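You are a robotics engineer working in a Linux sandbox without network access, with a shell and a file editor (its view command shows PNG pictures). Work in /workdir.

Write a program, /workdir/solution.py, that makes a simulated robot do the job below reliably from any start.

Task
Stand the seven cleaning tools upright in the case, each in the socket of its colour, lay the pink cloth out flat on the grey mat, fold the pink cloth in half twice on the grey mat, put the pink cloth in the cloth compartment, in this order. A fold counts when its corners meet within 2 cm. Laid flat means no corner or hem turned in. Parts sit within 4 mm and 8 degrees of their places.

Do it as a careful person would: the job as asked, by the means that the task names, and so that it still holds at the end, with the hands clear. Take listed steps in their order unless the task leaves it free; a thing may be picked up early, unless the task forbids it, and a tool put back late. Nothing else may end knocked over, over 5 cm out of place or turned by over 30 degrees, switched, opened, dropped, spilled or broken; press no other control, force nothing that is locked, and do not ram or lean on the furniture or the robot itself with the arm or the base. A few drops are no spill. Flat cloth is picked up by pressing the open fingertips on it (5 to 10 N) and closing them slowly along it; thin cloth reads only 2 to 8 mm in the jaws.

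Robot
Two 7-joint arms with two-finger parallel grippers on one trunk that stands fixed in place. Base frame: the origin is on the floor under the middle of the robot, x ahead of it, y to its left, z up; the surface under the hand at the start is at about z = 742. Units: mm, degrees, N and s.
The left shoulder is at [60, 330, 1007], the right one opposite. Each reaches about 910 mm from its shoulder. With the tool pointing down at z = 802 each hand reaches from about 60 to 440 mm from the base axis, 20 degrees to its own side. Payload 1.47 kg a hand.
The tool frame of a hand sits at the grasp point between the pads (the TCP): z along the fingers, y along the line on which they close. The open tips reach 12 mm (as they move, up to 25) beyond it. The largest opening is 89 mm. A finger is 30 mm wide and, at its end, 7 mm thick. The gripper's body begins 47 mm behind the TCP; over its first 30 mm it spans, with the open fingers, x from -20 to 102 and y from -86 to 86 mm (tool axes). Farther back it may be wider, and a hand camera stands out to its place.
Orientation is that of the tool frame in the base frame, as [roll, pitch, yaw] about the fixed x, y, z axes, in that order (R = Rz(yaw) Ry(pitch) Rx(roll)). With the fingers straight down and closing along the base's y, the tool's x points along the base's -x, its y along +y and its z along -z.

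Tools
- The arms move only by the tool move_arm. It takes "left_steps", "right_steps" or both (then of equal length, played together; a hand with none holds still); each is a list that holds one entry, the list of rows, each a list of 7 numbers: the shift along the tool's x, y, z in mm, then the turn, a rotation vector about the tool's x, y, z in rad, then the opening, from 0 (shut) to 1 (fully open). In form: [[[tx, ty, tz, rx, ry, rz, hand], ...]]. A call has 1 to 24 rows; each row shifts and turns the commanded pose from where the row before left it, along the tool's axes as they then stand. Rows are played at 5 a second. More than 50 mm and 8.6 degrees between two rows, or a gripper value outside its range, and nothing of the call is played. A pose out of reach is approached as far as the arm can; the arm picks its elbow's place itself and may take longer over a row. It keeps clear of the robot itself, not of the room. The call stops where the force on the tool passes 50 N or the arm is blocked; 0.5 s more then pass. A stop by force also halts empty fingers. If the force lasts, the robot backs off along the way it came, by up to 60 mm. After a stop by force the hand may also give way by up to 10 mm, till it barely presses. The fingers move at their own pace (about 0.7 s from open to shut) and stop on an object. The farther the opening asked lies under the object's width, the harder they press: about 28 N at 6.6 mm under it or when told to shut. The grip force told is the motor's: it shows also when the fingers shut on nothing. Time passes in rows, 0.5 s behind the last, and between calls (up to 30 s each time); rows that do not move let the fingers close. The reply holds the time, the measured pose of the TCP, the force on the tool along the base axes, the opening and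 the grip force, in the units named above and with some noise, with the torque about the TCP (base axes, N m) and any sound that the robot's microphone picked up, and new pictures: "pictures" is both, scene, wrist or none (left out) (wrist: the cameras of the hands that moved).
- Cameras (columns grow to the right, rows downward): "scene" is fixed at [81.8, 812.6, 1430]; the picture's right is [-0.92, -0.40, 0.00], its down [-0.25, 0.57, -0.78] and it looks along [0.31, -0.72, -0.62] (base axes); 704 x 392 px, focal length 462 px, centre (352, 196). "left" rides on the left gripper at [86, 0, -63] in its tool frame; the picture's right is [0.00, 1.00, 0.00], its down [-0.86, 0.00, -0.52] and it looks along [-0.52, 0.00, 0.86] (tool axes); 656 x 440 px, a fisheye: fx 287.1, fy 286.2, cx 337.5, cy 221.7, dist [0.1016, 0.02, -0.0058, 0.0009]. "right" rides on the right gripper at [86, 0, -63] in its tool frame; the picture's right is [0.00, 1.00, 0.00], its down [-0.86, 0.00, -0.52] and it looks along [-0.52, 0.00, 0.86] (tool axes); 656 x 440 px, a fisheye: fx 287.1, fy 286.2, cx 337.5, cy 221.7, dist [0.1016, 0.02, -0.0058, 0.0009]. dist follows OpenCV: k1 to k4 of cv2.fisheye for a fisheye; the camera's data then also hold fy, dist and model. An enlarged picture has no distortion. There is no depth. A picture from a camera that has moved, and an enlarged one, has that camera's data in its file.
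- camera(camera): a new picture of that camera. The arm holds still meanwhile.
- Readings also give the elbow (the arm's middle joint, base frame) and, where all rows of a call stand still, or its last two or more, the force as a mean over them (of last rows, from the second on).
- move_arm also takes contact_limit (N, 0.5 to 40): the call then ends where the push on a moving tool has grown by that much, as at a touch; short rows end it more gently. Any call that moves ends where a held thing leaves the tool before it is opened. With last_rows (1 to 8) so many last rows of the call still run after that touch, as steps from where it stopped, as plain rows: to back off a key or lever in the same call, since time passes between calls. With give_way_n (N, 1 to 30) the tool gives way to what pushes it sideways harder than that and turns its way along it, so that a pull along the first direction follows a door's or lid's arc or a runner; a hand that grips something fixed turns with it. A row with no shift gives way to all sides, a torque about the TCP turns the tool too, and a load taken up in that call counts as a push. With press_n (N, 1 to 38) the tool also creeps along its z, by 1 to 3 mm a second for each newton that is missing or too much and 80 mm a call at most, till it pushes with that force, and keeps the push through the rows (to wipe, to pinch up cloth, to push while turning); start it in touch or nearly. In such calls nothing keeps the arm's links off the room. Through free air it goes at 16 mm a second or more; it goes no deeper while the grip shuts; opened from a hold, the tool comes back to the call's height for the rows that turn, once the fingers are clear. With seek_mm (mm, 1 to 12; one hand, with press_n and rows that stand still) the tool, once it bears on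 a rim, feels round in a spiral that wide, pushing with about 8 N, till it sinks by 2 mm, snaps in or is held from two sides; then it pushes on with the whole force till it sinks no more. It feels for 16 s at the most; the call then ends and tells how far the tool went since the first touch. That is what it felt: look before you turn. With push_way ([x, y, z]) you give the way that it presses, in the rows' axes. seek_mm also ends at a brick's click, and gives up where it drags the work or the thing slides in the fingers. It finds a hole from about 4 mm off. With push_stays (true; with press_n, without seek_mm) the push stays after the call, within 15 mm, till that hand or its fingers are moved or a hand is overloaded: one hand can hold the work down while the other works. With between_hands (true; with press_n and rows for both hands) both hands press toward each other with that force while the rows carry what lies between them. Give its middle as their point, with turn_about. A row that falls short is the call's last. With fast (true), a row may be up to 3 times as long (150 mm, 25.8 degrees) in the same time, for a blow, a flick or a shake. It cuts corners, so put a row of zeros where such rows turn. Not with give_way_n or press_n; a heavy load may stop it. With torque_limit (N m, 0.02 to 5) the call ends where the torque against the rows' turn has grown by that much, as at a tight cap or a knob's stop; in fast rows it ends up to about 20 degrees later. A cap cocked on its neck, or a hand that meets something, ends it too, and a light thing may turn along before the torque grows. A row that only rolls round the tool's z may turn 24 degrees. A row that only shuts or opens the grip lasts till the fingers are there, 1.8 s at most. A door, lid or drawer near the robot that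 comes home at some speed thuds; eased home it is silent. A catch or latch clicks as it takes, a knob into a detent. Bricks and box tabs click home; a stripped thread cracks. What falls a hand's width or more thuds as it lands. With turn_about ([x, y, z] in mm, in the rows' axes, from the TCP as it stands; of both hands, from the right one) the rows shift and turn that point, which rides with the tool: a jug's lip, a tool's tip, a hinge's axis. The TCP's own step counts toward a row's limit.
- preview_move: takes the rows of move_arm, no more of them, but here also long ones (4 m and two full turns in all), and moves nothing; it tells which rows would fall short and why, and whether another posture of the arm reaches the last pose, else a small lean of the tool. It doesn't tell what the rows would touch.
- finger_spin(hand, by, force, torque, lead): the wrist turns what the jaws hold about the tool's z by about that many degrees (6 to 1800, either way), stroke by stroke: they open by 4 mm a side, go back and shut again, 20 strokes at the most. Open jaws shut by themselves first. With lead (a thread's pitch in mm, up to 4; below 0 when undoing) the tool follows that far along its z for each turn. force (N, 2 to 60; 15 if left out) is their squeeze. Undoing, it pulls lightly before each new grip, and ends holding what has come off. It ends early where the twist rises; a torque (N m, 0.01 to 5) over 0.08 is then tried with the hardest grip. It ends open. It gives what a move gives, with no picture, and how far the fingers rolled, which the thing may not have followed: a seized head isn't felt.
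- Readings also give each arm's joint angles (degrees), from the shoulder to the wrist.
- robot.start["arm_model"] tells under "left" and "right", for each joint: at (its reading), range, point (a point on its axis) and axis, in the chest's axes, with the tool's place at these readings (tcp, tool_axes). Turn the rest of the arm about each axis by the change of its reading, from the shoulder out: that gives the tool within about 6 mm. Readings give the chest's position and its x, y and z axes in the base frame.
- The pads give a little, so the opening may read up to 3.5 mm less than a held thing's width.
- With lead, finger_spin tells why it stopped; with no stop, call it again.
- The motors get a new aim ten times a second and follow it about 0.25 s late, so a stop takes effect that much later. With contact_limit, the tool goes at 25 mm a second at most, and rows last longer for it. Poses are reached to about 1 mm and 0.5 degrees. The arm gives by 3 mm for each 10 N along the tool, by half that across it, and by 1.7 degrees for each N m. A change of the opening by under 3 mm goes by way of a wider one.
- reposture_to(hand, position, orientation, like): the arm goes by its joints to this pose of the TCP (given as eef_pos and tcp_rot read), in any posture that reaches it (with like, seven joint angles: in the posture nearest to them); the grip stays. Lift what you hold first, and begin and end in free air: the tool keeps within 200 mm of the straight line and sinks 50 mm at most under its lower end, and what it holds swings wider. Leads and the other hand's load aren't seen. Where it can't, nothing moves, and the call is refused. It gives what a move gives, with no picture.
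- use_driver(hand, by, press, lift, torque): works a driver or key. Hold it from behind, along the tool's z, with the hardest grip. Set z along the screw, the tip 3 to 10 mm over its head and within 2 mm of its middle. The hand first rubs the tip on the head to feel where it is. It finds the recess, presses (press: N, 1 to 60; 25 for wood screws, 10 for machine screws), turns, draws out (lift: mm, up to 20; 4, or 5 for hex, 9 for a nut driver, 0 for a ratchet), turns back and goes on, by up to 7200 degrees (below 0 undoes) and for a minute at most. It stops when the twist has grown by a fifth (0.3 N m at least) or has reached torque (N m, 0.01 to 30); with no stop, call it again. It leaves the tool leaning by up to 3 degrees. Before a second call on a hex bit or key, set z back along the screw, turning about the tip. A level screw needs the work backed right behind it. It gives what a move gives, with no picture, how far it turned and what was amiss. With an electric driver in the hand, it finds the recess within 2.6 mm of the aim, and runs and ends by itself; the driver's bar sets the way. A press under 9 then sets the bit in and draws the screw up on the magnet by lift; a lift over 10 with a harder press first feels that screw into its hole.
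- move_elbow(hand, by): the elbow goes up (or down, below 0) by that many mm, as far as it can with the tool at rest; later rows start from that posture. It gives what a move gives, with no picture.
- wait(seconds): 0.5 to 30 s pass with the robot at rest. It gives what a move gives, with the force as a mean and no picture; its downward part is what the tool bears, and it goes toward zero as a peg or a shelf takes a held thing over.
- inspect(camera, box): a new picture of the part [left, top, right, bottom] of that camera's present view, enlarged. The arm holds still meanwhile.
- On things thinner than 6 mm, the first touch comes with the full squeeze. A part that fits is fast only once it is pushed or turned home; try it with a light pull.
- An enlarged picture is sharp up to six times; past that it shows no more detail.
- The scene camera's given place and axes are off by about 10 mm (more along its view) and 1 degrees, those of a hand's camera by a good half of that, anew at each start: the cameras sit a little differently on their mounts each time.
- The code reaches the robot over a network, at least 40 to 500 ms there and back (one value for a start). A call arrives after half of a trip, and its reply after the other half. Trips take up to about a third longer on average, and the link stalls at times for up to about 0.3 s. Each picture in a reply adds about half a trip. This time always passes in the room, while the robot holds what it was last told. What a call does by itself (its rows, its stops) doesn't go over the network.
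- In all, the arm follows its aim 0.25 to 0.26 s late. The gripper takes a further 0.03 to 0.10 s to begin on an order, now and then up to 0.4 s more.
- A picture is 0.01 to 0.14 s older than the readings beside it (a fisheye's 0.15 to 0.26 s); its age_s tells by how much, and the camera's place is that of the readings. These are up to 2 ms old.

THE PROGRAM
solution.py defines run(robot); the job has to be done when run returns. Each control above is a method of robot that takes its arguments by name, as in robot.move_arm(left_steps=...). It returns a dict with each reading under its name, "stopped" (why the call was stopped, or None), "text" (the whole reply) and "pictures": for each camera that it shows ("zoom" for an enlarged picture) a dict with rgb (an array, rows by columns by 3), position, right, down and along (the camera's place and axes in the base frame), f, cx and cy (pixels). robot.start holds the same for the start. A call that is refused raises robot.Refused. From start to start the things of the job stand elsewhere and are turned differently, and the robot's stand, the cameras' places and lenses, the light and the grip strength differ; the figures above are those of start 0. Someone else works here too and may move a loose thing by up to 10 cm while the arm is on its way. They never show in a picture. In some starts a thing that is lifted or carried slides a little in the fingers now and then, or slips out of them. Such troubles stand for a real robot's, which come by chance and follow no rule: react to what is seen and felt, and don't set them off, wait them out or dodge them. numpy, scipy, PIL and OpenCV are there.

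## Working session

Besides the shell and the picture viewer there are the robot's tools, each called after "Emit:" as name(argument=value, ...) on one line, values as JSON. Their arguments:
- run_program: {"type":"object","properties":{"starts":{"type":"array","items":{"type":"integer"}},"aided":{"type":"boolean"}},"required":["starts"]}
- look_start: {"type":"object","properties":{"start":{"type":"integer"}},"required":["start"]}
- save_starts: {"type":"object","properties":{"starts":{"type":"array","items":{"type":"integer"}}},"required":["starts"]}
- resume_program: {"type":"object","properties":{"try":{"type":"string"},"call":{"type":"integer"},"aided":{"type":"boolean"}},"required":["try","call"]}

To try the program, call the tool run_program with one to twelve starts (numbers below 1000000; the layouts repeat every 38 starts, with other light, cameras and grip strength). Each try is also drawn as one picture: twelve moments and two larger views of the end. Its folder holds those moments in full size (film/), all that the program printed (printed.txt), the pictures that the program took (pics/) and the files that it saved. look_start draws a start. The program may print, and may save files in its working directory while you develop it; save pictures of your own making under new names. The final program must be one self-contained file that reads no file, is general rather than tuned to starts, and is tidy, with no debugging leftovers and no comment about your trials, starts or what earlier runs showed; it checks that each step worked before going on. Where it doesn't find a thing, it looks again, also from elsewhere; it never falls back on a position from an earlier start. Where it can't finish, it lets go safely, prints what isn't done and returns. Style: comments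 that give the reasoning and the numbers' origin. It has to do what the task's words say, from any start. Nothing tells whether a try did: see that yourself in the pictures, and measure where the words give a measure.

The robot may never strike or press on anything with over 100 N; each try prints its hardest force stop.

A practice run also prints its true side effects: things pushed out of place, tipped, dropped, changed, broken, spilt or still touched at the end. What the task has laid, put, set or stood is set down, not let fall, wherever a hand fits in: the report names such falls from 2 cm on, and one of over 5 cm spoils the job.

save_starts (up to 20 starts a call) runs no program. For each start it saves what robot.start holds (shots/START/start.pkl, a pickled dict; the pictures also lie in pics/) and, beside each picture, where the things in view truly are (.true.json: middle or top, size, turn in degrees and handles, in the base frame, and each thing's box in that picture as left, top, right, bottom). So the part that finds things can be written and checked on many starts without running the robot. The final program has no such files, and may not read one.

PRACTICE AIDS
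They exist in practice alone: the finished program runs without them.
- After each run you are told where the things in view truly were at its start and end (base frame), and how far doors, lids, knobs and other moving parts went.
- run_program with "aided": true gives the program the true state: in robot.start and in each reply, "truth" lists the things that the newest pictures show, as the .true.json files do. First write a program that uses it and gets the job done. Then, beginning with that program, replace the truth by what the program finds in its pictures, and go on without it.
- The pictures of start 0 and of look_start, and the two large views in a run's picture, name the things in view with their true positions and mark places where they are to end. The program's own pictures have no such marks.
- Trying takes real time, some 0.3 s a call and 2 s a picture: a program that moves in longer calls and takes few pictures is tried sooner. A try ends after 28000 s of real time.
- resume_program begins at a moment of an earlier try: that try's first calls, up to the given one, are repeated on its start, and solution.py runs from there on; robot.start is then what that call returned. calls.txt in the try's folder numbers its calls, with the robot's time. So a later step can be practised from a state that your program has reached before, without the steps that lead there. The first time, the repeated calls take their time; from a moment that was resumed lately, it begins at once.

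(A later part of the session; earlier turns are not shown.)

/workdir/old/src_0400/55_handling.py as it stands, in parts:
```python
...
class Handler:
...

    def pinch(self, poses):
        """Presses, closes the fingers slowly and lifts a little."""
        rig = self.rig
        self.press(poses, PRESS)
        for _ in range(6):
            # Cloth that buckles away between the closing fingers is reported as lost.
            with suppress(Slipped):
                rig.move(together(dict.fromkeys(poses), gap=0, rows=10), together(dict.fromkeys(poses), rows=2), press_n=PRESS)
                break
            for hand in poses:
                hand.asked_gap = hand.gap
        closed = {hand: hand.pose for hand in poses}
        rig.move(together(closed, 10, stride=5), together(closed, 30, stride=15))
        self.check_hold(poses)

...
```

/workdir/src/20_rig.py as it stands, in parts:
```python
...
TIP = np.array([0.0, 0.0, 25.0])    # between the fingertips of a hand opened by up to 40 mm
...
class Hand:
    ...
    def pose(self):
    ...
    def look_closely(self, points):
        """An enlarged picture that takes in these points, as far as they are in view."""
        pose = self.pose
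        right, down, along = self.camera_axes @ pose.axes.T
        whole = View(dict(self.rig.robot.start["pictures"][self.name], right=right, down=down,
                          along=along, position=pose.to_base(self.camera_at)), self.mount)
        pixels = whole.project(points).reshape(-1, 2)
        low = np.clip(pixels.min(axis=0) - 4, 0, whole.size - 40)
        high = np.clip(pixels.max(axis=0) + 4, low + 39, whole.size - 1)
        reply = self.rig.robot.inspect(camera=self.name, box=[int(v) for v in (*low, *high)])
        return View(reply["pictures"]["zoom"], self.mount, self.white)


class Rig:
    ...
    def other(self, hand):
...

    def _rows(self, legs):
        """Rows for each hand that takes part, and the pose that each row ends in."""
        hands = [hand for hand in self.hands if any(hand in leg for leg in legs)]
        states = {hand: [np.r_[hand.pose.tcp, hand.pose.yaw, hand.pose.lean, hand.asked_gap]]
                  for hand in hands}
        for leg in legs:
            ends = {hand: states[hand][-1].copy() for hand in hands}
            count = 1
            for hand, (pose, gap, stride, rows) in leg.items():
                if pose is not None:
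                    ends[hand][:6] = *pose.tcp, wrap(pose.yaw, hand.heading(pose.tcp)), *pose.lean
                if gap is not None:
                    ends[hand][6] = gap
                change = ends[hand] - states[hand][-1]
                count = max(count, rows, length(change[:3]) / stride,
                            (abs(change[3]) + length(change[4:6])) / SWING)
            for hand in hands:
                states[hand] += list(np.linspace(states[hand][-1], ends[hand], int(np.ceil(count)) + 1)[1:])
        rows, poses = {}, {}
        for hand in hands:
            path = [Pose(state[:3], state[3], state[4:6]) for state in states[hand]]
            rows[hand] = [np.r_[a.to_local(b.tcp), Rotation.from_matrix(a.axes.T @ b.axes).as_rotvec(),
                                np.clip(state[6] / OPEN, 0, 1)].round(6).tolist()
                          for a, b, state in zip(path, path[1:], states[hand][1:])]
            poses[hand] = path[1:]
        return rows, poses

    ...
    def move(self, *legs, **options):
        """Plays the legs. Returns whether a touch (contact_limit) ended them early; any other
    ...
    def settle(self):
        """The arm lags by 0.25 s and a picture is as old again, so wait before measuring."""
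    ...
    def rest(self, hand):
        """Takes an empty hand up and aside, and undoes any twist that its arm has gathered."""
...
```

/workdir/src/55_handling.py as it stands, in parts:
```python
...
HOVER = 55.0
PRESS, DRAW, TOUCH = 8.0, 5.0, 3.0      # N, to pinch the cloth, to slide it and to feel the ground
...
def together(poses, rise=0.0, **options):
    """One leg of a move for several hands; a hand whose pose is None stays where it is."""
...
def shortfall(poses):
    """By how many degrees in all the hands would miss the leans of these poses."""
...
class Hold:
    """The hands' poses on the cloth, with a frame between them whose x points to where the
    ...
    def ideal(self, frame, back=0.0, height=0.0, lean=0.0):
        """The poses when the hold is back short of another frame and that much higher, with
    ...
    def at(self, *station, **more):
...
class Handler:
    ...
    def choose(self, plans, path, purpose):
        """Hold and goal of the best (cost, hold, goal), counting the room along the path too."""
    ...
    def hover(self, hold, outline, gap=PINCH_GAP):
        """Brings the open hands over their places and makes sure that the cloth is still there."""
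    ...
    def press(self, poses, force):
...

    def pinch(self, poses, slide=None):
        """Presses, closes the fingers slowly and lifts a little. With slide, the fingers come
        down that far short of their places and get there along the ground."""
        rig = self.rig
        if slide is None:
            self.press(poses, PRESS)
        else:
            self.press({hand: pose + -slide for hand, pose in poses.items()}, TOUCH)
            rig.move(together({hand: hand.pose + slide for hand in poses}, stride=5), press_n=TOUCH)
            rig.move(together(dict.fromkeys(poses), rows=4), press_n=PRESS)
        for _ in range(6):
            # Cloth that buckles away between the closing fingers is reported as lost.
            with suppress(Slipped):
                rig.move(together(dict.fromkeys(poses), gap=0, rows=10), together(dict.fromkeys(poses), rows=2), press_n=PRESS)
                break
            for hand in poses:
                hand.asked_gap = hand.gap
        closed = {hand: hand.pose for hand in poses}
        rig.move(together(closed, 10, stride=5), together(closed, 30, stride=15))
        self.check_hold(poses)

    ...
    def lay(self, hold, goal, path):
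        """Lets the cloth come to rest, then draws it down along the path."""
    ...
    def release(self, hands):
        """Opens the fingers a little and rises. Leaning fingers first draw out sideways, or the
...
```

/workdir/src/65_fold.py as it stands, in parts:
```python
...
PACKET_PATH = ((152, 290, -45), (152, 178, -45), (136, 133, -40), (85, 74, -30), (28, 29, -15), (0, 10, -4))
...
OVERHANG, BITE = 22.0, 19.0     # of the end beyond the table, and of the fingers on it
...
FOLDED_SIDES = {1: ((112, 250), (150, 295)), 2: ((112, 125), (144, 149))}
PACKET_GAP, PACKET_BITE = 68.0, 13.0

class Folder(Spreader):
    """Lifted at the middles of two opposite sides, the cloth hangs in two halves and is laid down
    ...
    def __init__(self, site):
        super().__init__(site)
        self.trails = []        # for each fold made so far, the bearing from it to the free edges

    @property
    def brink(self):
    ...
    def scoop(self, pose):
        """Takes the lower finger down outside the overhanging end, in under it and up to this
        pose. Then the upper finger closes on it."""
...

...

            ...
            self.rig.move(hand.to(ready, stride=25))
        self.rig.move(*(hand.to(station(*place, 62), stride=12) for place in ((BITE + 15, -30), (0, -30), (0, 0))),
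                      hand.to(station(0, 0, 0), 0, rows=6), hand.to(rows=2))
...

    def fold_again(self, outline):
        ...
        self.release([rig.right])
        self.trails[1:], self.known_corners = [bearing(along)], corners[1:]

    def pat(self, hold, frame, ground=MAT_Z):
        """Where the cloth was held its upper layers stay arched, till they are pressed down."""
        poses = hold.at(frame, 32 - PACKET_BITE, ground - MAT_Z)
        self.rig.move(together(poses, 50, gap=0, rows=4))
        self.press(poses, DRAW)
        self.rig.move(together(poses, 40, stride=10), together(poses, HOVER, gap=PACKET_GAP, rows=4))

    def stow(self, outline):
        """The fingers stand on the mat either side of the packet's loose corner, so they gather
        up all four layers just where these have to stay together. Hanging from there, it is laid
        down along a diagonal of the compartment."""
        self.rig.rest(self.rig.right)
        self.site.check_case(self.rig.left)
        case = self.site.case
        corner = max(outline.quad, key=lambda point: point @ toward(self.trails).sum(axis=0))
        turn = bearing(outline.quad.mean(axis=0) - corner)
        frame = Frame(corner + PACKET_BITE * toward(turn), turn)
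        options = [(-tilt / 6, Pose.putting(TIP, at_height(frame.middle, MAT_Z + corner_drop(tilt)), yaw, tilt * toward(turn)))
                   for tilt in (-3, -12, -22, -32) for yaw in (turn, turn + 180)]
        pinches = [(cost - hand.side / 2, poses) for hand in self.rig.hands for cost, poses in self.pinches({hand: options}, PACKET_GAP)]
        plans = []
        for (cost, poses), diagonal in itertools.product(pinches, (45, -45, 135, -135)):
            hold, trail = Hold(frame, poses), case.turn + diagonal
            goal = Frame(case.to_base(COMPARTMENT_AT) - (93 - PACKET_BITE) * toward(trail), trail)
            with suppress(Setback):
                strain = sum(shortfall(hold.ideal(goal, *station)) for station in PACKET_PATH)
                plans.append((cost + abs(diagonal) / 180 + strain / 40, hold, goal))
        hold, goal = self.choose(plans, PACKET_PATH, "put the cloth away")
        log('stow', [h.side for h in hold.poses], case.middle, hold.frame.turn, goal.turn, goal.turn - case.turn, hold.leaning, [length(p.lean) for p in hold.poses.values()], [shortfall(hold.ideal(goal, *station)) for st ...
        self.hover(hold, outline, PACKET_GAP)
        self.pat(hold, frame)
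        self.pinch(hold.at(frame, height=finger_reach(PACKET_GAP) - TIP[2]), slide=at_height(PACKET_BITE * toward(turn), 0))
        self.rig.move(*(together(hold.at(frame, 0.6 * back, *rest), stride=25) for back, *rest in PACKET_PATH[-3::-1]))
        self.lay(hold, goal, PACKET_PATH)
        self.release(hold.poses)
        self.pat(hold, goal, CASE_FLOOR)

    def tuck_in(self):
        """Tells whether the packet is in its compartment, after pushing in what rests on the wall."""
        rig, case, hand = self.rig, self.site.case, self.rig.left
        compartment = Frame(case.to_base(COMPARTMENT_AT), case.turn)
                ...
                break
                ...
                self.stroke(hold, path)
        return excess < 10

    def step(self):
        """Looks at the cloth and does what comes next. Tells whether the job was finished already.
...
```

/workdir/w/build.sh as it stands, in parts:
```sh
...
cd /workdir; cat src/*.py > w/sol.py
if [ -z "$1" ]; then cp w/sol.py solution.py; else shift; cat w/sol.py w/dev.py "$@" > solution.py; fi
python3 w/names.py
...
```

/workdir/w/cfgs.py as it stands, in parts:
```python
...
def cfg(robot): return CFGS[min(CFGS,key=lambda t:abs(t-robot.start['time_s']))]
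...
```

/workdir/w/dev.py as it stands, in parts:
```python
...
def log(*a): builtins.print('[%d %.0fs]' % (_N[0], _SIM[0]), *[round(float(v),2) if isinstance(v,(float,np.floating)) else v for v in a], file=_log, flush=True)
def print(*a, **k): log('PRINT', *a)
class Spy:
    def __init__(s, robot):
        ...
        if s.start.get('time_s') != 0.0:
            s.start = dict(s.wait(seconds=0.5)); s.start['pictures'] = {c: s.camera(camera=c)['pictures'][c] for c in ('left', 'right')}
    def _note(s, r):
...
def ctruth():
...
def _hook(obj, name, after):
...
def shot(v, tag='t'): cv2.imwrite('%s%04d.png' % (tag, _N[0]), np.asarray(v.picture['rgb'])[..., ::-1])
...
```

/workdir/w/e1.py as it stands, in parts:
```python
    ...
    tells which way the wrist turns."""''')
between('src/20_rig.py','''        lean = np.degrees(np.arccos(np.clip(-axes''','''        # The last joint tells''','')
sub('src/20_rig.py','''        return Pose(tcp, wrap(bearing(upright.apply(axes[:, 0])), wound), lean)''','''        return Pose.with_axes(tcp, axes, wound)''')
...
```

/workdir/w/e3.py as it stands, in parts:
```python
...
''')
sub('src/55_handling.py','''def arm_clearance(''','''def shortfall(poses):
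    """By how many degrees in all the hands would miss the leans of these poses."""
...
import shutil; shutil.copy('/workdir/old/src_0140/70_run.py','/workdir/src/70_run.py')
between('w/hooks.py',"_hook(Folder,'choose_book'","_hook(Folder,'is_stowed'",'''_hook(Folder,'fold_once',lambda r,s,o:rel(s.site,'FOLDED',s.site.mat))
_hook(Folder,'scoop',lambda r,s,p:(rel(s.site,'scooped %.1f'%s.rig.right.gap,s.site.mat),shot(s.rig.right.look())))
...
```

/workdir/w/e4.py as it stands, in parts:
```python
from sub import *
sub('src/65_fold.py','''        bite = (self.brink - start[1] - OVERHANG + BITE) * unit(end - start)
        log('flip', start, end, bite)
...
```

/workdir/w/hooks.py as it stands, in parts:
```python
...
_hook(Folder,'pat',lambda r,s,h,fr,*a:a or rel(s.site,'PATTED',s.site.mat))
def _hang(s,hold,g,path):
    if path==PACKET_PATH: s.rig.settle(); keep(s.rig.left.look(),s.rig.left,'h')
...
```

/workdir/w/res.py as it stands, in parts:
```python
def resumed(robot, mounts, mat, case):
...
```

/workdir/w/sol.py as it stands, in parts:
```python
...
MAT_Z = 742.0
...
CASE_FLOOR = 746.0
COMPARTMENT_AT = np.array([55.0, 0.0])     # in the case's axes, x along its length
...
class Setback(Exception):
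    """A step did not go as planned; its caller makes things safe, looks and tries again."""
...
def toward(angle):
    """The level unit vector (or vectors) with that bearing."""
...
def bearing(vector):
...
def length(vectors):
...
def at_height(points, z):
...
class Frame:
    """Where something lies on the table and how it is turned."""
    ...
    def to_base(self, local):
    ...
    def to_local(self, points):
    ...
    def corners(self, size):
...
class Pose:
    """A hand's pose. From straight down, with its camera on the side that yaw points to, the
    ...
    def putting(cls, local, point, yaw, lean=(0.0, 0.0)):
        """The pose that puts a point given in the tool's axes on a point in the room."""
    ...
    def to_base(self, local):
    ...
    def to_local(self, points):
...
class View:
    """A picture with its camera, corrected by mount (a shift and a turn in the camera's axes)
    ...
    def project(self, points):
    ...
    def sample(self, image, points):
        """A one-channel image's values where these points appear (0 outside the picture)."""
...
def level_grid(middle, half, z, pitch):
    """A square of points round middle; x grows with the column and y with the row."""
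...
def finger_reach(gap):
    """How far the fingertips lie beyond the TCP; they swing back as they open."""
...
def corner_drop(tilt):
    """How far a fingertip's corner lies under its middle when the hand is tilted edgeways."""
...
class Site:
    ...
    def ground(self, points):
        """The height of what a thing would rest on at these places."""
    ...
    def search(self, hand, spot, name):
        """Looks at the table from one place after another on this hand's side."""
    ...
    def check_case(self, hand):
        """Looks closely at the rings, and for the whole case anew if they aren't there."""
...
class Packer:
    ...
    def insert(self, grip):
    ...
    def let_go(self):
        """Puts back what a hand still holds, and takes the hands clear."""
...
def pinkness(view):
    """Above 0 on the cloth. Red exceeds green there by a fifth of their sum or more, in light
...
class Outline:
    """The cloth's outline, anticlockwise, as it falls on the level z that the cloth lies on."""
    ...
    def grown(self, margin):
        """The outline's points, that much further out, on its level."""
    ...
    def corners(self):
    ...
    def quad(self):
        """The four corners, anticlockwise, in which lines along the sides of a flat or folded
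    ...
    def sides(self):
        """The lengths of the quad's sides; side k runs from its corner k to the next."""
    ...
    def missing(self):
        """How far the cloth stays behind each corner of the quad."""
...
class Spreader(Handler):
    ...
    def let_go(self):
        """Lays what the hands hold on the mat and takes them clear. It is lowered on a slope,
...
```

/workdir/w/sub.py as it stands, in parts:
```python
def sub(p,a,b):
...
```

```bash
cd /workdir && cat src/35_site.py
```

```text
# ------------------------------------------------------------------------------------------
# What stands where, and how much room a hand has among it
# ------------------------------------------------------------------------------------------
def finger_reach(gap):
    """How far the fingertips lie beyond the TCP; they swing back as they open."""
    return float(np.interp(gap, [0, 15, 30, 45, 60, 75, 89], [24.3, 25.2, 24.9, 23.4, 21, 17.2, 12.3]))


def corner_drop(tilt):
    """How far a fingertip's corner lies under its middle when the hand is tilted edgeways."""
    return 15 * abs(np.sin(np.radians(tilt)))


@lru_cache
def hand_points(hand, gap):
    """Points on the outside of the hand, in the tool's axes, from boxes round its parts."""
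    pad, end, knuckle = gap / 2, finger_reach(gap), 52 + 0.38 * gap
    finger = [(-15, 15, pad, pad + 7, end - 15, end), (-15, 15, pad, pad + 13, end - 52, end - 15),
              (-9, 9, pad, pad + 23, end - 52, end - 28), (-10, 10, pad, (pad + 23 + knuckle) / 2, end - 60, end - 45),
              (-10, 10, pad, knuckle, end - 85, end - 58)]
    boxes = [(box, 5) for box in finger] + [((a, b, -d, -c, e, f), 5) for a, b, c, d, e, f in finger]
    x, y, z = hand.camera_at
    boxes += [((-27, 27, -52, 52, -90, -47), 9), ((-56, 45, -50, 50, -290, -75), 20),
              ((x - 14, x + 28, y - 15, y + 15, z - 34, z + 10), 9), ((30, x, -6, 6, -115, z - 15), 12)]
    points = []
    for box, pitch in boxes:
        low, high = np.array(box[::2], float), np.array(box[1::2], float)
        lines = [np.linspace(a, b, int((b - a) / pitch) + 2) for a, b in zip(low, high)]
        solid = np.stack(np.meshgrid(*lines), axis=-1).reshape(-1, 3)
        points.append(solid[np.any((solid == low) | (solid == high), axis=1)])
    return np.concatenate(points)


class Site:
    """The latest knowledge of the table."""

    def __init__(self, rig):
        self.rig = rig
        self.case = self.mat = None
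        self.tools = {}

    def socket(self, kind):
        """The tool as it is to stand."""
        return Tool(kind, at_height(self.case.to_base(kind.socket), CASE_FLOOR), UP)

    def packed(self, kind):
        tool = self.tools.get(kind)
        return tool is not None and tool.upright and length(tool.foot - self.socket(kind).foot) < 4

    def on_table(self, points, margin=0.0):
        local = self.mat.to_local(points)
        return np.all((local > TABLE_FROM_MAT[0] + margin) & (local < TABLE_FROM_MAT[1] - margin), axis=-1)

    def ground(self, points):
        """The height of what a thing would rest on at these places."""
        def within(local, size):
            return np.all(np.abs(local) < size / 2, axis=-1)

        in_case = self.case.to_local(points)
        return np.select([within(in_case - COMPARTMENT_AT, COMPARTMENT_SIZE), within(in_case, CASE_SIZE),
                          within(self.mat.to_local(points), MAT_SIZE)], [CASE_FLOOR, CASE_TOP, MAT_Z], TABLE_Z)

    def case_distance(self, points):
        local = self.case.to_local(points)
        hollow = np.abs(local - COMPARTMENT_AT).max(axis=1) - COMPARTMENT_SIZE / 2
        solid = outside(*(np.abs(local) - CASE_SIZE / 2).T, points[:, 2] - CASE_TOP)
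        return np.maximum(solid, np.minimum(-hollow, points[:, 2] - CASE_FLOOR))

    def fixed_clearance(self, points):
        """The least distance of these points from the table, the wall and the case."""
        wall = TABLE_FROM_MAT[1, 0] - self.mat.to_local(points)[:, 0].max()
        return min(points[:, 2].min() - TABLE_Z, wall, self.case_distance(points).min())

    def tool_clearance(self, points, ignore=None):
        return min((tool.distance(points).min() for tool in self.tools.values() if tool.kind is not ignore),
                   default=np.inf)

    def clearance(self, points):
        return min(self.fixed_clearance(points), self.tool_clearance(points))

    def travel(self, hand, goal, gap=None, load=()):
        """Up, across and down, high enough to pass everything by 15 mm, also with the points
        of a load. The way across curves round the shoulder, where the arm can't go."""
        start = hand.pose
        points = np.concatenate([hand_points(hand, max(hand.gap, gap or 0)), start.to_local(np.reshape(load, (-1, 3)))])
        for height in min(start.tcp[2], goal.tcp[2]) + np.arange(0, 190, 10):
            ends = [[hand.heading(pose.tcp), length((pose.tcp - hand.shoulder)[:2]), max(pose.tcp[2], height),
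                     wrap(pose.yaw, hand.heading(pose.tcp)), *pose.lean] for pose in (start, goal)]
            path = [hand.raised(Pose(at_height(hand.shoulder[:2] + radius * toward(heading), z), yaw, np.array(lean)), 0)
                    for heading, radius, z, yaw, *lean in np.linspace(*ends, 31)]
            if all(self.clearance(pose.to_base(points)) > 15 for pose in path):
                break
        self.rig.move(hand.to(path[0], stride=25))
        self.rig.move(*(hand.to(pose, gap) for pose in path[10::10]), hand.to(goal, stride=30))

    def look_down(self, hand, place, distance=400, slant=0):
        self.rig.move(hand.to(hand.view_pose(at_height(place, TABLE_Z), distance, slant), OPEN))
        self.rig.settle()
        return hand.look()

    def search(self, hand, spot, name):
        """Looks at the table from one place after another on this hand's side."""
        for x, y in ((540, 220), (680, 300), (440, 150), (600, 60), (600, 450)):
            view = self.look_down(hand, (x, 80 + y * hand.side))
            found = spot(view)
            if found:
                return found
        raise Setback(f"the {name} was not found")

    def balance_white(self, hand):
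        """The table round the case is neutral, so its colour is that of the light and camera."""
        view = hand.look()
        points = at_height(self.case.middle + 230 * toward(np.arange(0, 360, 2)), TABLE_Z)
        colours = np.stack([view.sample(channel, points) for channel in cv2.split(view.picture["rgb"])], axis=1)
        colours = colours[view.shows(points) & (colours.max(axis=1) < 250)].astype(float)
        if len(colours) > 10:
            light = colours[colours.min(axis=1) >= np.median(colours.min(axis=1))]
            hand.white = np.clip(np.median(light / light.mean(axis=1, keepdims=True), axis=0), 0.85, 1.15)

    def calibrate(self, hand, views, doubt):
        """The given camera poses are off by more than the sockets' play. Seen from several
        sides and distances, the rings fix both the camera's true mount and the case."""
        sightings = []
        for distance, slant, twist in views:
            field = socket_field(self.case)
            self.rig.move(hand.to(hand.view_pose(field.mean(axis=0), distance, slant, twist, above=8)))
            self.rig.settle()
            if not sightings:
                self.balance_white(hand)
            view = hand.look_closely(field)
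            rings = ring_middles(view, self.case)
            if len(rings) >= 3:
                sightings.append((view.picture, list(rings), view.project(at_height(list(rings.values()), CASE_TOP))))
        if len(sightings) < len(views) - 1:
            raise Setback("the rings were not seen well enough to calibrate")
        mount, case, errors = fit_mount(sightings, self.case, doubt)
        if errors.max() > 2:
            raise Setback("the views of the rings disagree")
        hand.mount = mount
        return case

    def survey(self):
        """Finds case and mat, and calibrates both cameras."""
        rig, left, right = self.rig, self.rig.left, self.rig.right
        rig.rest(right)
        rig.rest(left)
        self.case = self.search(left, spot_case, "case")
        self.case = self.calibrate(left, ((380, 0, 0), (280, 0, 90), (220, -20, 0), (280, 0, -90), (330, 20, -20)), 30)
        rig.rest(left)
        self.calibrate(right, ((440, 15, 0), (400, 15, 70), (340, 0, 0), (400, 15, -70)), 1)
        self.mat = self.search(right, spot_mat, "mat")
        rig.rest(right)
        return True

    def follow_case(self, view):
        """Updates the case from the rings in a picture; tells whether they were about there."""
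        rings = ring_middles(view, self.case)
        while rings:
            local, seen = np.array([kind.socket for kind in rings], float), np.array(list(rings.values()))
            # One or two rings can only confirm the case's place and trim it a little.
            shift = np.clip((seen - self.case.to_base(local)).mean(axis=0), -3, 3)
            case = fit_frame(local, seen) if len(rings) > 2 else Frame(self.case.middle + shift, self.case.turn)
            errors = length(case.to_base(local) - seen)
            if errors.max() < 0.8:
                packed = [kind for kind in KINDS if self.packed(kind)]
                self.case = case
                self.tools.update({kind: self.socket(kind) for kind in packed})
                return True
            del rings[list(rings)[np.argmax(errors)]]
        return False

    def check_case(self, hand):
        """Looks closely at the rings, and for the whole case anew if they aren't there."""
        for slant in (0, 0, 12):
            field = socket_field(self.case)
            self.rig.move(hand.to(hand.view_pose(field.mean(axis=0), 380, slant, above=8)))
            self.rig.settle()
            if self.follow_case(hand.look_closely(field)):
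                return
            self.case = self.search(hand, spot_case, "case")
        raise Setback("the rings on the case were not seen clearly")

    def spot_tool(self, kind, views, least=0.35):
        """The tool as it best explains these pictures: packed, standing or lying. Or None."""
        matches = [colour_match(view.rgb, kind) for view in views]

        def best_two(scores):
            """A true place looks right from two sides, even if it is hidden from others."""
            return np.tensordot([0.4, 0.6], np.sort(scores, axis=0)[-2:], 1)

        def rated(foot, axis, lowest=0.0):
            foot, axis = (array.reshape(-1, 3) for array in np.broadcast_arrays(foot, axis))
            if not len(foot):
                return 0, None
            scores = best_two([Tool(kind, foot, axis).likeness(*seen, lowest) for seen in zip(views, matches)])
            return scores.max(), Tool(kind, foot[np.argmax(scores)], axis[np.argmax(scores)])

        def coloured(points):
            return points[best_two([view.sample(match, points) for view, match in zip(views, matches)]) > 0.5]

        places = level_grid(self.mat.to_base(TABLE_FROM_MAT.mean(axis=0)), 480, 0, 3.0).reshape(-1, 3)
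        places = places[self.on_table(places, -30)]
        places[:, 2] = self.ground(places)
        level = at_height(toward(np.arange(0, 360, 12)), 0)
        low = 0.35 * kind.body      # under the label's white letters
        packed = rated(self.socket(kind).foot + level_grid(np.zeros(2), 2, 0, 2.0), UP, CASE_TOP - CASE_FLOOR)
        standing = rated(coloured(places + low * UP) - low * UP, UP)
        lying = rated(coloured(places + kind.radius * UP)[:, None] - low * level, level)
        # The more freedom a guess has, the better it has to fit.
        score, tool = max(packed, standing, (lying[0] - 0.1, lying[1]), key=lambda entry: entry[0])
        offset = length((tool.at(low) - self.socket(kind).foot)[:2])
        # Little shows of a packed tool, and it may pass for a loose one near its socket. So one
        # that has been felt to go in counts as packed unless it is plainly seen elsewhere.
        if self.packed(kind) and (score < 0.6 or offset < 50):
            return self.socket(kind)
        if offset < 25:     # the ring of an empty socket has the same colour, and scores up to 0.62
            return self.socket(kind) if score > 0.65 else None
        return tool if score > least else None

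    def find_tools(self):
        """Looks the table over until all the tools are found. Packed ones hide each other, so
        where there is doubt it looks at the sockets from close by, and then everywhere else."""
        hand, views = self.rig.left, []
        self.rig.rest(self.rig.right)
        self.rig.rest(hand)
        self.check_case(hand)
        for places, distance in ((self.mat.to_base([(-20, 580), (-90, 430), (-20, 280), (-90, 130)]), 400),
                                 (self.case.to_base([(-120, -70), (-120, 70)]), 290),
                                 (self.mat.to_base([(60, -40), (160, 250), (160, 500)]), 400)):
            views += [self.look_down(hand, place, distance, slant=-12) for place in places]
            found = {kind: self.spot_tool(kind, views) for kind in KINDS}
            self.tools = {kind: tool for kind, tool in found.items() if tool}
            if all(tool and tool.foot[2] < CASE_TOP for tool in found.values()):
                return

    def right_way_round(self, tool):
        """Only the edges of its neutral top tell which way a fallen tool points. A shadow or
        a highlight may blur them in one view, so three are taken."""
        hand, guesses, contrasts = self.rig.left, [tool, tool.reversed], np.zeros(2)
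        self.rig.rest(self.rig.right)
        for slant, aside in ((25, 0), (0, 20), (0, -20)):
            self.rig.move(hand.to(hand.view_pose(tool.at(tool.kind.body / 2), 290, slant, aside=aside), OPEN))
            self.rig.settle()
            view = hand.look_closely(tool.hull(45))
            fits = [refit_tool(view, guess) or guess for guess in guesses]
            contrasts += [fit.contrast for fit in fits]
            log('way', contrasts * 100, terr(tool))
        return fits[np.argmax(contrasts)]

    def check_neighbours(self, view, tool):
        """Makes sure that no other tool has been put near this one since the table was seen."""
        for kind, known in self.tools.items():
            if kind is not tool.kind and not self.packed(kind) and length(known.foot - tool.foot) < 220:
                seen = self.spot_tool(kind, [view, view], 0.7)
                if seen and seen.upright and length(seen.foot - known.foot) > 20 and refit_tool(view, seen):
                    raise Setback(f"the {kind.name} has been moved")
```

```bash
cd /workdir && for d in 077_start74 081_start51 086_start70; do grep -B2 "Setback: stopped.*force" runs/$d/log.txt | head -2 | cut -c1-300; done; python3 - <<'E'
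import re,glob
o=[]
for f in sorted(glob.glob('/workdir/runs/0[789]*/log.txt')):
    m=re.search(r'flip \[\s*(\S+)\s+(\S+)\s*\] \[.*?\] (\S+)',open(f).read())
    if m: y=float(m[2])-float(m[3])+3+192; o.append(round((y+5+25)%50-25,1))
print(o)
E
grep -n "TABLE_FROM_MAT =" -B2 -A1 src/*.py; grep -n "def spot_mat" -A32 src/30_find.py; grep -n "class View" -A60 src/10_base.py
```

```text
[347 517s] pinched r 2.8 corner [-29.   -9.8  19.3]
[348 518s]   . e_arm 24  3r R [ 562.8 -145.9  874.8] F[-0.7  0.4 -0.7] g2.8/4 J[ 44  14 -26 121  19  38 -42]  stopped in row 5 (right hand): the force on the tool passed its limit at 50 N (the readings are from after the
[337 546s]   . e_arm 8 {'press_n': 5.0} 6r L [499.8 -84.7 769.7] F[-2.7  2.5  6. ] M[ -4 -11  -5] rot[ 9.7 -0.1] g0.0/21 J[ 47  37  -6 102  18  36 -62] R [285.9 -82.5 768.4] F[-0.4 -0.2  0.2] M[-2 -2  3] rot[ 1.  10.3] g0.0/23 J[ 22  -2  25 162 -27  14 -17]  
[338 547s]   . e_arm 11 {'press_n': 5.0} 3r L [500.6 -78.7 770. ] F[-0.9  0.7  0.4] M[ 3 -2  4] rot[10.1 -0.2] g0.0/21 J[ 46  36  -6 103  19  36 -63] R [285.5 -72.5 767.9] F[-2.5 -0.4  5.6] M[11 -7  3] rot[ 1.  10.3] g0.0/23 J[ 22   0  26 160 -28  14 -15]  stopped in row 4 (right hand): the force on
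[0 0s]     fit [-2.2 -0.4 -3.2] 0.56 0.62
[0 0s]   refit orange swab tube [-0.8 -1.8  0. ] [433.5 552.3 752. ]LYING[-0.7 -0.7  0. ]
src/10_base.py-23-MAT_Z = 742.0
src/10_base.py-24-MAT_SIZE = np.array([380.0, 360.0])
src/10_base.py:25:TABLE_FROM_MAT = np.array([[-210.0, -192.0], [320.0, 650.0]])     # its corners; a wall is behind
src/10_base.py-26-CASE_SIZE = np.array([298.0, 188.0])
117:def spot_mat(view):
118-    """The mat's frame, or None: the rectangle of its size that is darker and bluer than what
119-    lies round it."""
120-    pitch = 2.0
121-    grid = level_grid(view.position, 560, MAT_Z, pitch)
122-    red, _, blue = cv2.split(np.log(view.resample(cv2.GaussianBlur(view.rgb, (0, 0), 0.8), grid) + 10))
123-    shown = cv2.erode(view.shows(grid).astype(np.uint8), np.ones((7, 7)))
124-    best_score, best = 0.45, None       # nearly half of the border shows clearly
125-    for turn in range(-44, 46, 2):
126-        total = np.zeros_like(red)
127-        for side in range(4):
128-            outward, along = toward([turn + 90 * side, turn + 90 * side + 90])
129-            across, width = MAT_SIZE[side % 2], MAT_SIZE[1 - side % 2]
130-            step = np.rint(2 * outward).astype(int)[::-1]
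131-            brighter, redder = (np.roll(image, -step, axis=(0, 1)) - np.roll(image, step, axis=(0, 1))
132-                                for image in (red, red - blue))
133-            border = np.minimum(brighter / 0.25, redder / 0.08)
134-            border = (np.clip(border, 0, 1) + 0.05 * np.clip(border, 0, 3)) * shown
135-            for place in np.linspace(-0.45, 0.45, 10):
136-                shift = np.rint((outward * across / 2 + along * width * place) / pitch).astype(int)
137-                total += np.roll(border, -shift[::-1], axis=(0, 1)) / 40
138-        if total.max() > best_score:
139-            best_score, best = total.max(), Frame(grid[peak(total)][:2], turn)
140-    return best
141-
142-
193:class View:
194-    """A picture with its camera, corrected by mount (a shift and a turn in the camera's axes)
195-    and by white (the colour in which it shows a neutral surface)."""
196-
197-    def __init__(self, picture, mount, white=1.0):
198-        self.picture, self.white = picture, white
199-        given = np.array([picture["right"], picture["down"], picture["along"]])
200-        self.position = picture["position"] + mount[:3] @ given
201-        self.axes = Rotation.from_rotvec(mount[3:] @ given, degrees=True).apply(given)
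202-        self.focal = np.array([picture["f"], picture.get("fy", picture["f"])])
203-        self.centre = np.array([picture["cx"], picture["cy"]]) - 0.75       # as array indices
204-        self.size = np.array(picture["rgb"].shape[1::-1])
205-
206-    @cached_property
207-    def rgb(self):
208-        return (np.asarray(self.picture["rgb"]) / self.white).astype(np.float32)
209-
210-    def _image_radius(self, angle):
211-        if self.picture.get("model") != "fisheye":
212-            return np.tan(np.minimum(angle, 1.5))
213-        return angle * np.polyval([*self.picture["dist"][::-1], 1.0], angle ** 2)
214-
215-    def project(self, points):
216-        seen = (np.asarray(points) - self.position) @ self.axes.T
217-        angle = np.arctan2(length(seen[..., :2]), seen[..., 2])
218-        return self.centre + self.focal * unit(seen[..., :2]) * self._image_radius(angle)[..., None]
219-
220-    def on_level(self, pixels, z):
221-        """Where the rays of these pixels meet the level z."""
222-        offset = (pixels - self.centre) / self.focal
223-        angles = np.linspace(0, 1.5, 1500)
224-        angle = np.interp(length(offset), self._image_radius(angles), angles)[..., None]
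225-        rays = np.concatenate([unit(offset) * np.sin(angle), np.cos(angle)], axis=-1) @ self.axes
226-        return self.position + rays * (z - self.position[2]) / rays[..., 2:]
227-
228-    def shows(self, points):
229-        pixels = self.project(points)
230-        return np.all((pixels >= 0) & (pixels <= self.size - 1), axis=-1)
231-
232-    def sample(self, image, points):
233-        """A one-channel image's values where these points appear (0 outside the picture)."""
234-        pixels = self.project(points)
235-        return map_coordinates(image, [pixels[..., 1], pixels[..., 0]], order=1)
236-
237-    def resample(self, image, grid):
238-        """The image as it falls on a grid of points, such as that of level_grid."""
239-        pixels = self.project(grid).astype(np.float32)
240-        return cv2.remap(image, pixels[..., 0], pixels[..., 1], cv2.INTER_LINEAR)
241-
242-
243-def level_grid(middle, half, z, pitch):
244-    """A square of points round middle; x grows with the column and y with the row."""
245-    steps = np.arange(-half, half + pitch / 2, pitch)
246-    return at_height(np.stack(np.meshgrid(steps, steps), axis=-1) + middle[:2], z)
247-
248-
249-def peak(image):
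250-    return np.unravel_index(np.argmax(image), image.shape)
251-
252-Traceback (most recent call last):
  File "<stdin>", line 5, in <module>
ValueError: could not convert string to float: '[-0.1'
```

```bash
cd /workdir && python3 - <<'E'
import re,glob
o=[]
for f in sorted(glob.glob('/workdir/runs/0[789]*/log.txt')):
    m=re.search(r'flip \[([^]]*)\] \[([^]]*)\] (\S+)',open(f).read())
    if m: y=float(m[1].split()[1])-float(m[3])+3+192; o.append(round((y+5+25)%50-25,1))
print(o)
# small joint 6 statistics
import numpy as np
R=[]
for f in sorted(glob.glob('/workdir/runs/0[89]*/log.txt')):
    for m in re.finditer(r'([LR]) \[([^]]*)\][^J]*J\[([^]]*)\]',open(f).read()):
        J=np.array(m[3].split(),float); p=np.array(m[2].split(),float)
        if abs(J[5])<22: R.append((f.split('/')[-2],m[1],p.round().tolist(),J[3],J[5]))
print(len(R)); 
seen={}
for r in R:
    k=r[0],r[1]
    if k not in seen or r[4]<seen[k][4]: seen[k]=r
for r in seen.values(): print(*r)
E
```

```text
Traceback (most recent call last):
  File "<stdin>", line 5, in <module>
ValueError: could not convert string to float: '[-0.1'
```

```bash
cd /workdir && python3 - <<'E'
import re,glob
o=[]
for f in sorted(glob.glob('/workdir/runs/0[89]*/log.txt')):
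    m=re.search(r'flip \[([^]]*)\] \[([^]]*)\] (\S+)',open(f).read())
    if m: y=float(m[1].split()[1])-float(m[3])+3+192; o.append(round((y+5+25)%50-25,1))
print(o)
import numpy as np
R=[]
for f in sorted(glob.glob('/workdir/runs/0[89]*/log.txt')):
    for m in re.finditer(r' ([LR]) \[([^]]*)\] F[^J]*J\[([^]]*)\]',open(f).read()):
        J=np.array(m[3].split(),float); p=np.array(m[2].split(),float)
        if abs(J[5])<22: R.append((f.split('/')[-2],m[1],p.round().tolist(),J[3],J[5]))
print(len(R)); 
seen={}
for r in R:
    k=r[0],r[1]
    if k not in seen or r[4]<seen[k][4]: seen[k]=r
for r in seen.values(): print(*r)
E
```

```text
[0.7, -0.8, 0.0, -0.1, 0.6, 1.0, -1.2, -1.7, -0.9, -1.7, 1.0, -2.8, -1.2, 0.2, -2.0, 0.6, -0.7, -2.5, 0.2, 1.1, 0.9, 0.3, -1.0, 0.6, -0.6, 2.2, -1.6, -1.3, -1.4, -0.0]
418
081_start38 L [378.0, -22.0, 769.0] 137.0 15.0
081_start38 R [378.0, -126.0, 769.0] 156.0 10.0
081_start39 R [372.0, -186.0, 769.0] 162.0 10.0
081_start39 L [390.0, -181.0, 774.0] 112.0 18.0
081_start42 L [442.0, 89.0, 780.0] 145.0 8.0
081_start42 R [458.0, -186.0, 782.0] 152.0 6.0
081_start44 R [393.0, -129.0, 988.0] 164.0 20.0
081_start44 L [483.0, -38.0, 770.0] 119.0 21.0
081_start46 L [526.0, 382.0, 976.0] 150.0 10.0
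081_start51 R [388.0, -298.0, 770.0] 166.0 8.0
081_start51 L [344.0, -7.0, 780.0] 144.0 15.0
081_start54 L [503.0, 336.0, 823.0] 151.0 7.0
081_start54 R [451.0, -306.0, 973.0] 168.0 9.0
081_start55 L [383.0, 33.0, 784.0] 144.0 16.0
081_start55 R [430.0, -256.0, 770.0] 157.0 8.0
081_start57 L [342.0, 83.0, 800.0] 160.0 8.0
081_start60 L [515.0, -71.0, 771.0] 116.0 10.0
081_start60 R [407.0, -170.0, 988.0] 165.0 19.0
081_start65 L [507.0, 166.0, 814.0] 144.0 8.0
081_start65 R [428.0, -190.0, 972.0] 168.0 8.0
081_start73 L [441.0, 219.0, 817.0] 160.0 4.0
081_start73 R [422.0, -133.0, 975.0] 164.0 8.0
082_start112 L [520.0, 371.0, 977.0] 151.0 12.0
082_start57 L [591.0, 300.0, 985.0] 136.0 16.0
082_start95 L [592.0, 295.0, 985.0] 136.0 16.0
087_start130 L [500.0, 334.0, 823.0] 151.0 8.0
087_start130 R [457.0, -300.0, 971.0] 167.0 8.0
087_start45 R [428.0, -185.0, 988.0] 163.0 19.0
087_start64 L [416.0, 84.0, 783.0] 148.0 8.0
087_start64 R [430.0, -212.0, 781.0] 156.0 6.0
087_start66 L [599.0, 328.0, 984.0] 136.0 15.0
087_start66 R [414.0, -74.0, 768.0] 142.0 19.0
087_start67 L [434.0, -129.0, 770.0] 118.0 11.0
087_start67 R [367.0, -214.0, 770.0] 165.0 8.0
087_start69 L [550.0, -4.0, 770.0] 120.0 8.0
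087_start69 R [431.0, -196.0, 770.0] 153.0 10.0
087_start72 R [406.0, -80.0, 768.0] 144.0 18.0
087_start75 L [428.0, -4.0, 780.0] 134.0 14.0
087_start75 R [471.0, -197.0, 973.0] 161.0 5.0
087_start88 L [508.0, 310.0, 976.0] 152.0 18.0
087_start88 R [381.0, -261.0, 770.0] 166.0 8.0
087_start94 L [476.0, 162.0, 804.0] 148.0 6.0
087_start94 R [404.0, -325.0, 770.0] 163.0 8.0
088_start72 L [509.0, 188.0, 882.0] 151.0 4.0
089_start72 L [514.0, 207.0, 910.0] 150.0 10.0
090_start72 L [526.0, 219.0, 913.0] 148.0 10.0
091_start72 L [518.0, 241.0, 912.0] 150.0 10.0
092_start72 L [508.0, 212.0, 912.0] 151.0 10.0
093_start72 L [525.0, 214.0, 912.0] 148.0 10.0
094_start152 R [290.0, -61.0, 769.0] 159.0 12.0
094_start152 L [384.0, -47.0, 773.0] 132.0 19.0
094_start153 R [430.0, -30.0, 768.0] 134.0 20.0
094_start157 L [590.0, 204.0, 985.0] 133.0 20.0
094_start157 R [433.0, -229.0, 984.0] 164.0 19.0
094_start160 L [524.0, 380.0, 976.0] 150.0 11.0
094_start163 L [443.0, 460.0, 799.0] 154.0 7.0
094_start163 R [604.0, 331.0, 1018.0] 62.0 7.0
094_start165 L [407.0, 171.0, 804.0] 158.0 9.0
094_start165 R [391.0, -298.0, 770.0] 165.0 8.0
094_start168 L [761.0, -201.0, 895.0] 49.0 4.0
094_start168 R [456.0, -303.0, 976.0] 166.0 10.0
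094_start171 L [341.0, 81.0, 799.0] 162.0 4.0
094_start178 R [436.0, -215.0, 781.0] 155.0 7.0
094_start178 L [418.0, 84.0, 783.0] 149.0 8.0
094_start183 L [517.0, -246.0, 787.0] 91.0 6.0
094_start183 R [481.0, -241.0, 770.0] 146.0 12.0
094_start188 L [527.0, -31.0, 776.0] 120.0 10.0
094_start188 R [563.0, -92.0, 774.0] 120.0 21.0
095_start72 L [429.0, -177.0, 888.0] 117.0 13.0
```

```bash
cd /workdir && python3 - <<'E'
import re,glob
import numpy as np
n=0
for f in sorted(glob.glob('/workdir/runs/0[89]*/log.txt')+glob.glob('/workdir/runs/077*/log.txt')):
    L=open(f).read().split('\n')
    for i,l in enumerate(L):
        m=re.search(r"e_arm 8 \{'press_n': ([\d.]+)\}",l)
        if not m or 'press_n' in L[i-1]: continue
        for h in re.finditer(r' ([LR]) \[([^]]*)\] F\[([^]]*)\][^J]*J\[([^]]*)\]',l):
            n+=1
            if float(h[3].split()[2])<0.35*float(m[1]):
                k=re.search(r' %s \[([^]]*)\] F\[([^]]*)\]'%h[1],L[i+1])
                print(f.split('/')[-2],m[1],h[1],h[2],'F',h[3],'J',h[4],'->',k and k[0],'stopped' in L[i+1])
print(n)
E
```

```text
081_start51 5.0 R 285.9 -82.5 768.4 F -0.4 -0.2  0.2 J  22  -2  25 162 -27  14 -17 ->  R [285.5 -72.5 767.9] F[-2.5 -0.4  5.6] True
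081_start51 5.0 R 273.9 -86.6 768.4 F -0.9 -1.1  0.3 J  15  -4  34 164 -20  13 -21 ->  R [270.8 -19.9 768.1] F[ 0.  -1.4  2.6] False
081_start51 3 R  306.4 -279.2  768.  F -0.2 -0.5  0.4 J -23 -11  41 164   2  34  57 ->  R [ 306.  -279.2  781.9] F[ 0.  -0.2 -0.2] False
084_start7 3.0 L 390.3 -94.8 772.1 F  0.4 -0.6 -0.3 J  33  32  21 109 -15  45  15 ->  L [ 405.8 -112.5  765.3] F[ 0.  -0.2 -0.3] False
094_start165 5.0 R 285.6 -80.8 769.  F -0.5  0.7 -0.4 J  -7  -3  56 162 -20  13 -22 ->  R [284.8 -71.4 768.2] F[-1.4  1.3  2.9] True
094_start165 5.0 R 266.3 -86.2 768.4 F 0.4 0.2 0.  J -11 -10  68 166   7  12 -40 ->  R [262.9 -17.7 769.1] F[ 0.  -0.1 -1. ] False
678
```

```bash
cd /workdir && python3 - <<'E'
import sys; sys.path.insert(0,'w')
from sub import sub
sub('src/20_rig.py','''        pixels = whole.project(points).reshape(-1, 2)
        low = np.clip(pixels.min(axis=0) - 4, 0, whole.size - 40)
        high = np.clip(pixels.max(axis=0) + 4, low + 39, whole.size - 1)
        reply = self.rig.robot.inspect(camera=self.name, box=[int(v) for v in (*low, *high)])
        return View(reply["pictures"]["zoom"], self.mount, self.white)
''','''        return View(self.rig.enlarge(self.name, whole, points), self.mount, self.white)
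''')
sub('src/20_rig.py','''    def _rows(self, legs):''','''    def enlarge(self, camera, whole, points):
        """A picture of the part of a camera's whole view that these points are in."""
        pixels = whole.project(points).reshape(-1, 2)
        low = np.clip(pixels.min(axis=0) - 4, 0, whole.size - 40)
        high = np.clip(pixels.max(axis=0) + 4, low + 39, whole.size - 1)
        return self.robot.inspect(camera=camera, box=[int(v) for v in (*low, *high)])["pictures"]["zoom"]

    def look_from_afar(self, points):
        """The scene camera is not calibrated, so its pictures only serve to compare with each other."""
        whole = View(self.robot.start["pictures"]["scene"], np.zeros(6))
        return View(self.enlarge("scene", whole, points), np.zeros(6))

    def _rows(self, legs):''')
s=open('src/65_fold.py').read()
a=s.index('    def pat(self'); b=s.index('    def tuck_in')
s=s[:a]+'''    def pat(self, hold, frame, ground=MAT_Z):
        """Where the cloth was held its upper layers stay arched, till they are pressed down."""
        poses = hold.at(frame, 20, ground - MAT_Z)
        self.rig.move(together(poses, 50, gap=0, rows=4))
        self.press(poses, DRAW)
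        self.rig.move(together(poses, 40, stride=10))

    def plan_stow(self, frame, gap, bite):
        """The hold on the packet's corner, and its goal on a diagonal of the compartment."""
        case, turn, plans = self.site.case, frame.turn, []
        # Tilted fingertips would leave room for the lowest layer to pass beneath them.
        options = [(-tilt / 3, Pose.putting(TIP, at_height(frame.middle, MAT_Z + corner_drop(tilt)), yaw, tilt * toward(turn)))
                   for tilt in (0, -10, -20, -30) for yaw in (turn, turn + 180)]
        pinches = [(cost - hand.side / 2, poses) for hand in self.rig.hands for cost, poses in self.pinches({hand: options}, gap)]
        for (cost, poses), diagonal in itertools.product(pinches, (45, -45, 135, -135)):
            hold, trail = Hold(frame, poses), case.turn + diagonal
            goal = Frame(case.to_base(COMPARTMENT_AT) - (PACKET_REACH - bite) * toward(trail), trail)
            with suppress(Setback):
                strain = sum(shortfall(hold.ideal(goal, *station)) for station in PACKET_PATH)
                plans.append((cost + abs(diagonal) / 180 + strain / 40, hold, goal))
        return self.choose(plans, PACKET_PATH, "put the cloth away")

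    def corner_patch(self, outline, turn):
        """Places at which the scene camera shows the packet's corner, if it sees all of it."""
        seen = Outline.seen(self.rig.look_from_afar(outline.grown(80)), outline.middle, 150)
        if seen is None or seen.share < 0.9 * outline.share:
            return None
        tip = Frame(min(seen.points, key=lambda point: point @ toward(turn)), turn)
        return at_height(tip.to_base(level_grid(np.array([26, 0]), 10, 0, 2)[..., :2]), MAT_Z)

    def stow(self, outline):
        """The fingers stand on the mat either side of the packet's loose corner, so they gather
        up all four layers just where these have to stay together. Hanging from there, it is laid
        down along a diagonal of the compartment."""
        rig = self.rig
        gap, bite = self.gathers.pop(0) if self.gathers else GATHERS[-1]
        corner = max(outline.quad, key=lambda point: point @ toward(self.trails).sum(axis=0))
        turn = bearing(outline.quad.mean(axis=0) - corner)
        frame = Frame(corner + bite * toward(turn), turn)
        rig.rest(rig.right)
        patch = self.corner_patch(outline, turn) if self.gathers else None
        self.site.check_case(rig.left)
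        hold, goal = self.plan_stow(frame, gap, bite)
        log('stow', [h.side for h in hold.poses], self.site.case.middle, hold.frame.turn, goal.turn, goal.turn - self.site.case.turn, hold.leaning, [length(p.lean) for p in hold.poses.values()], [shortfall(hold.ideal(goal, *station)) for station in PACKET_PATH])
        self.hover(hold, outline, gap)
        self.pat(hold, frame)
        rig.move(together(hold.poses, HOVER, gap=gap, rows=4))
        self.pinch(hold.at(frame, height=finger_reach(gap) - TIP[2]))
        lift = [together(hold.at(frame, 0.6 * back, *rest), stride=20) for back, *rest in PACKET_PATH[::-1]]
        rig.move(lift[2])
        rig.settle()
        if patch is not None:
            view = rig.look_from_afar(patch)
            log('left?', np.mean(view.sample(pinkness(view), patch) > 0))
            if np.mean(view.sample(pinkness(view), patch) > 0) > 0.15:
                rig.move(lift[1], lift[0])
                self.release(hold.poses)
                raise Setback("a corner of the cloth stayed on the mat")
        rig.move(*lift[3:])
        self.lay(hold, goal, PACKET_PATH)
        self.release(hold.poses)
        self.pat(hold, goal, CASE_FLOOR)

'''+s[b:]
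s=s.replace("PACKET_GAP, PACKET_BITE = 68.0, 13.0","GATHERS = ((66, 13), (70, 16), (76, 19), (84, 23))\nPACKET_REACH = 92.0")
s=s.replace('''from it to the free edges
''','''from it to the free edges
        self.gathers = []       # the ways of taking the packet that are yet to be tried
''')
s=s.replace("self.trails[1:], self.known_corners = [bearing(along)], corners[1:]","self.trails[1:], self.known_corners, self.gathers = [bearing(along)], corners[1:], list(GATHERS)")
s=s.replace("((BITE + 15, -30), (0, -30), (0, 0))","((BITE + 15, -30), (5, -30), (2, -8), (0, 0))")
s=s.replace("        return excess < 10","        # A layer that has come open on the way sticks out and spoils the square.\n        return excess < 10 and outline.sides.max() < 150 and outline.missing.max() < 18")
open('src/65_fold.py','w').write(s)
sub('src/55_handling.py','''    def pinch(self, poses, slide=None):
        """Presses, closes the fingers slowly and lifts a little. With slide, the fingers come
        down that far short of their places and get there along the ground."""
        rig = self.rig
        if slide is None:
            self.press(poses, PRESS)
        else:
            self.press({hand: pose + -slide for hand, pose in poses.items()}, TOUCH)
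            rig.move(together({hand: hand.pose + slide for hand in poses}, stride=5), press_n=TOUCH)
            rig.move(together(dict.fromkeys(poses), rows=4), press_n=PRESS)
''','''    def pinch(self, poses):
        """Presses, closes the fingers slowly and lifts a little."""
        rig = self.rig
        self.press(poses, PRESS)
''')
sub('w/dev.py',"for c in ('left', 'right')}","for c in ('left', 'right', 'scene')}")
s=open('w/hooks.py').read()
s=s[:s.index('def _hang')]+'''def _afar(v,rig,pts):
    if pts.ndim==2: return shot(v,'b')
    p=pts.reshape(-1,3); W=View(rig.robot.start['pictures']['scene'],np.zeros(6)); z=View(rig.enlarge('scene',W,level_grid(p.mean(0),120,742,120)),np.zeros(6))
    im=np.ascontiguousarray(z.picture['rgb'][...,::-1]); cv2.polylines(im,[z.project(pts[[0,0,-1,-1],[0,-1,-1,0]]).astype('i4')],True,(0,255,0)); cv2.imwrite('k%04d.png'%_N[0],im)
    h=min(rig.hands,key=lambda h:h.gap); log('TEST',sorted((h.pose.to_local(ctruth())-TIP).round().astype(int).tolist(),key=lambda p:-p[2]))
_hook(Rig,'look_from_afar',_afar)
'''
open('w/hooks.py','w').write(s)
E
cat > w/e.py <<'E'
def run(robot):
    site=resumed(robot,*cfg(robot)); f=Folder(site); f.trails=[180,90]; f.gathers=[(66,3),(66,13),(70,16),(76,19)]
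    for _ in range(4):
        try:
            if f.step() or len(f.trails)<2: break
        except Setback as e: print(e); f.let_go()
        except Exception: log(traceback.format_exc()); break
LIMIT=0
E
w/build.sh dev w/cfgs.py w/res.py w/hooks.py w/e.py
```

```text
(no output)
```

Emit:
resume_program(try="087_start72", call=366, aided=true)

```text
start 72: the program ran to its end; ended at 756 s after 95 calls; force stops 0; side effects: none; picture: runs/096_start72/film.png
truly, at the start (base frame, mm): black kit case middle [567.0, 186.0, 755.0], turned 16.0 degrees; blue screen spray middle [555.0, 417.0, 788.0], turned -69.0 degrees; red air duster middle [351.0, 394.0, 792.0], turned -154.0 degrees; purple dropper bottle middle [362.0, 148.0, 779.0], turned -159.0 degrees; yellow keyboard brush middle [411.0, 353.0, 783.0], turned -110.0 degrees; green gel pot middle [448.0, 433.0, 768.0], turned 152.0 degrees; orange swab tube middle [311.0, 117.0, 782.0], turned -117.0 degrees; teal lens pen middle [321.0, 239.0, 778.0], turned 50.0 degrees; pink cloth middle [526.0, -103.0, 762.0], its own corners [[477.0, -30.0, 753.0], [516.0, -92.0, 743.0], [469.0, -133.0, 754.0], [602.0, -35.0, 743.0]], 26% lying open; grey mat top [510.0, -155.0, 742.0], turned -90.0 degrees; cloth compartment top [619.0, 201.0, 746.0], turned 16.0 degrees
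truly, at the end (base frame, mm): black kit case middle [567.0, 186.0, 755.0], turned 16.0 degrees; blue screen spray middle [433.0, 211.0, 794.0], turned -97.0 degrees; red air duster middle [449.0, 151.0, 798.0], turned 148.0 degrees; purple dropper bottle middle [467.0, 91.0, 785.0], turned -179.0 degrees; yellow keyboard brush middle [482.0, 232.0, 789.0], turned 177.0 degrees; green gel pot middle [493.0, 188.0, 774.0], turned 119.0 degrees; orange swab tube middle [508.0, 143.0, 788.0], turned -135.0 degrees; teal lens pen middle [519.0, 100.0, 784.0], turned 44.0 degrees; pink cloth middle [617.0, 196.0, 757.0], its own corners [[576.0, 127.0, 759.0], [568.0, 129.0, 747.0], [595.0, 125.0, 749.0], [577.0, 124.0, 755.0]], 22% lying open; grey mat top [510.0, -155.0, 742.0], turned -90.0 degrees; cloth compartment top [619.0, 201.0, 746.0], turned 16.0 degrees
truly, parts that move: light switch rocker turns from -7 (shut) to 7 (open) degrees: 7 at the start, 7 to 7 on the way, 7 at the end
```

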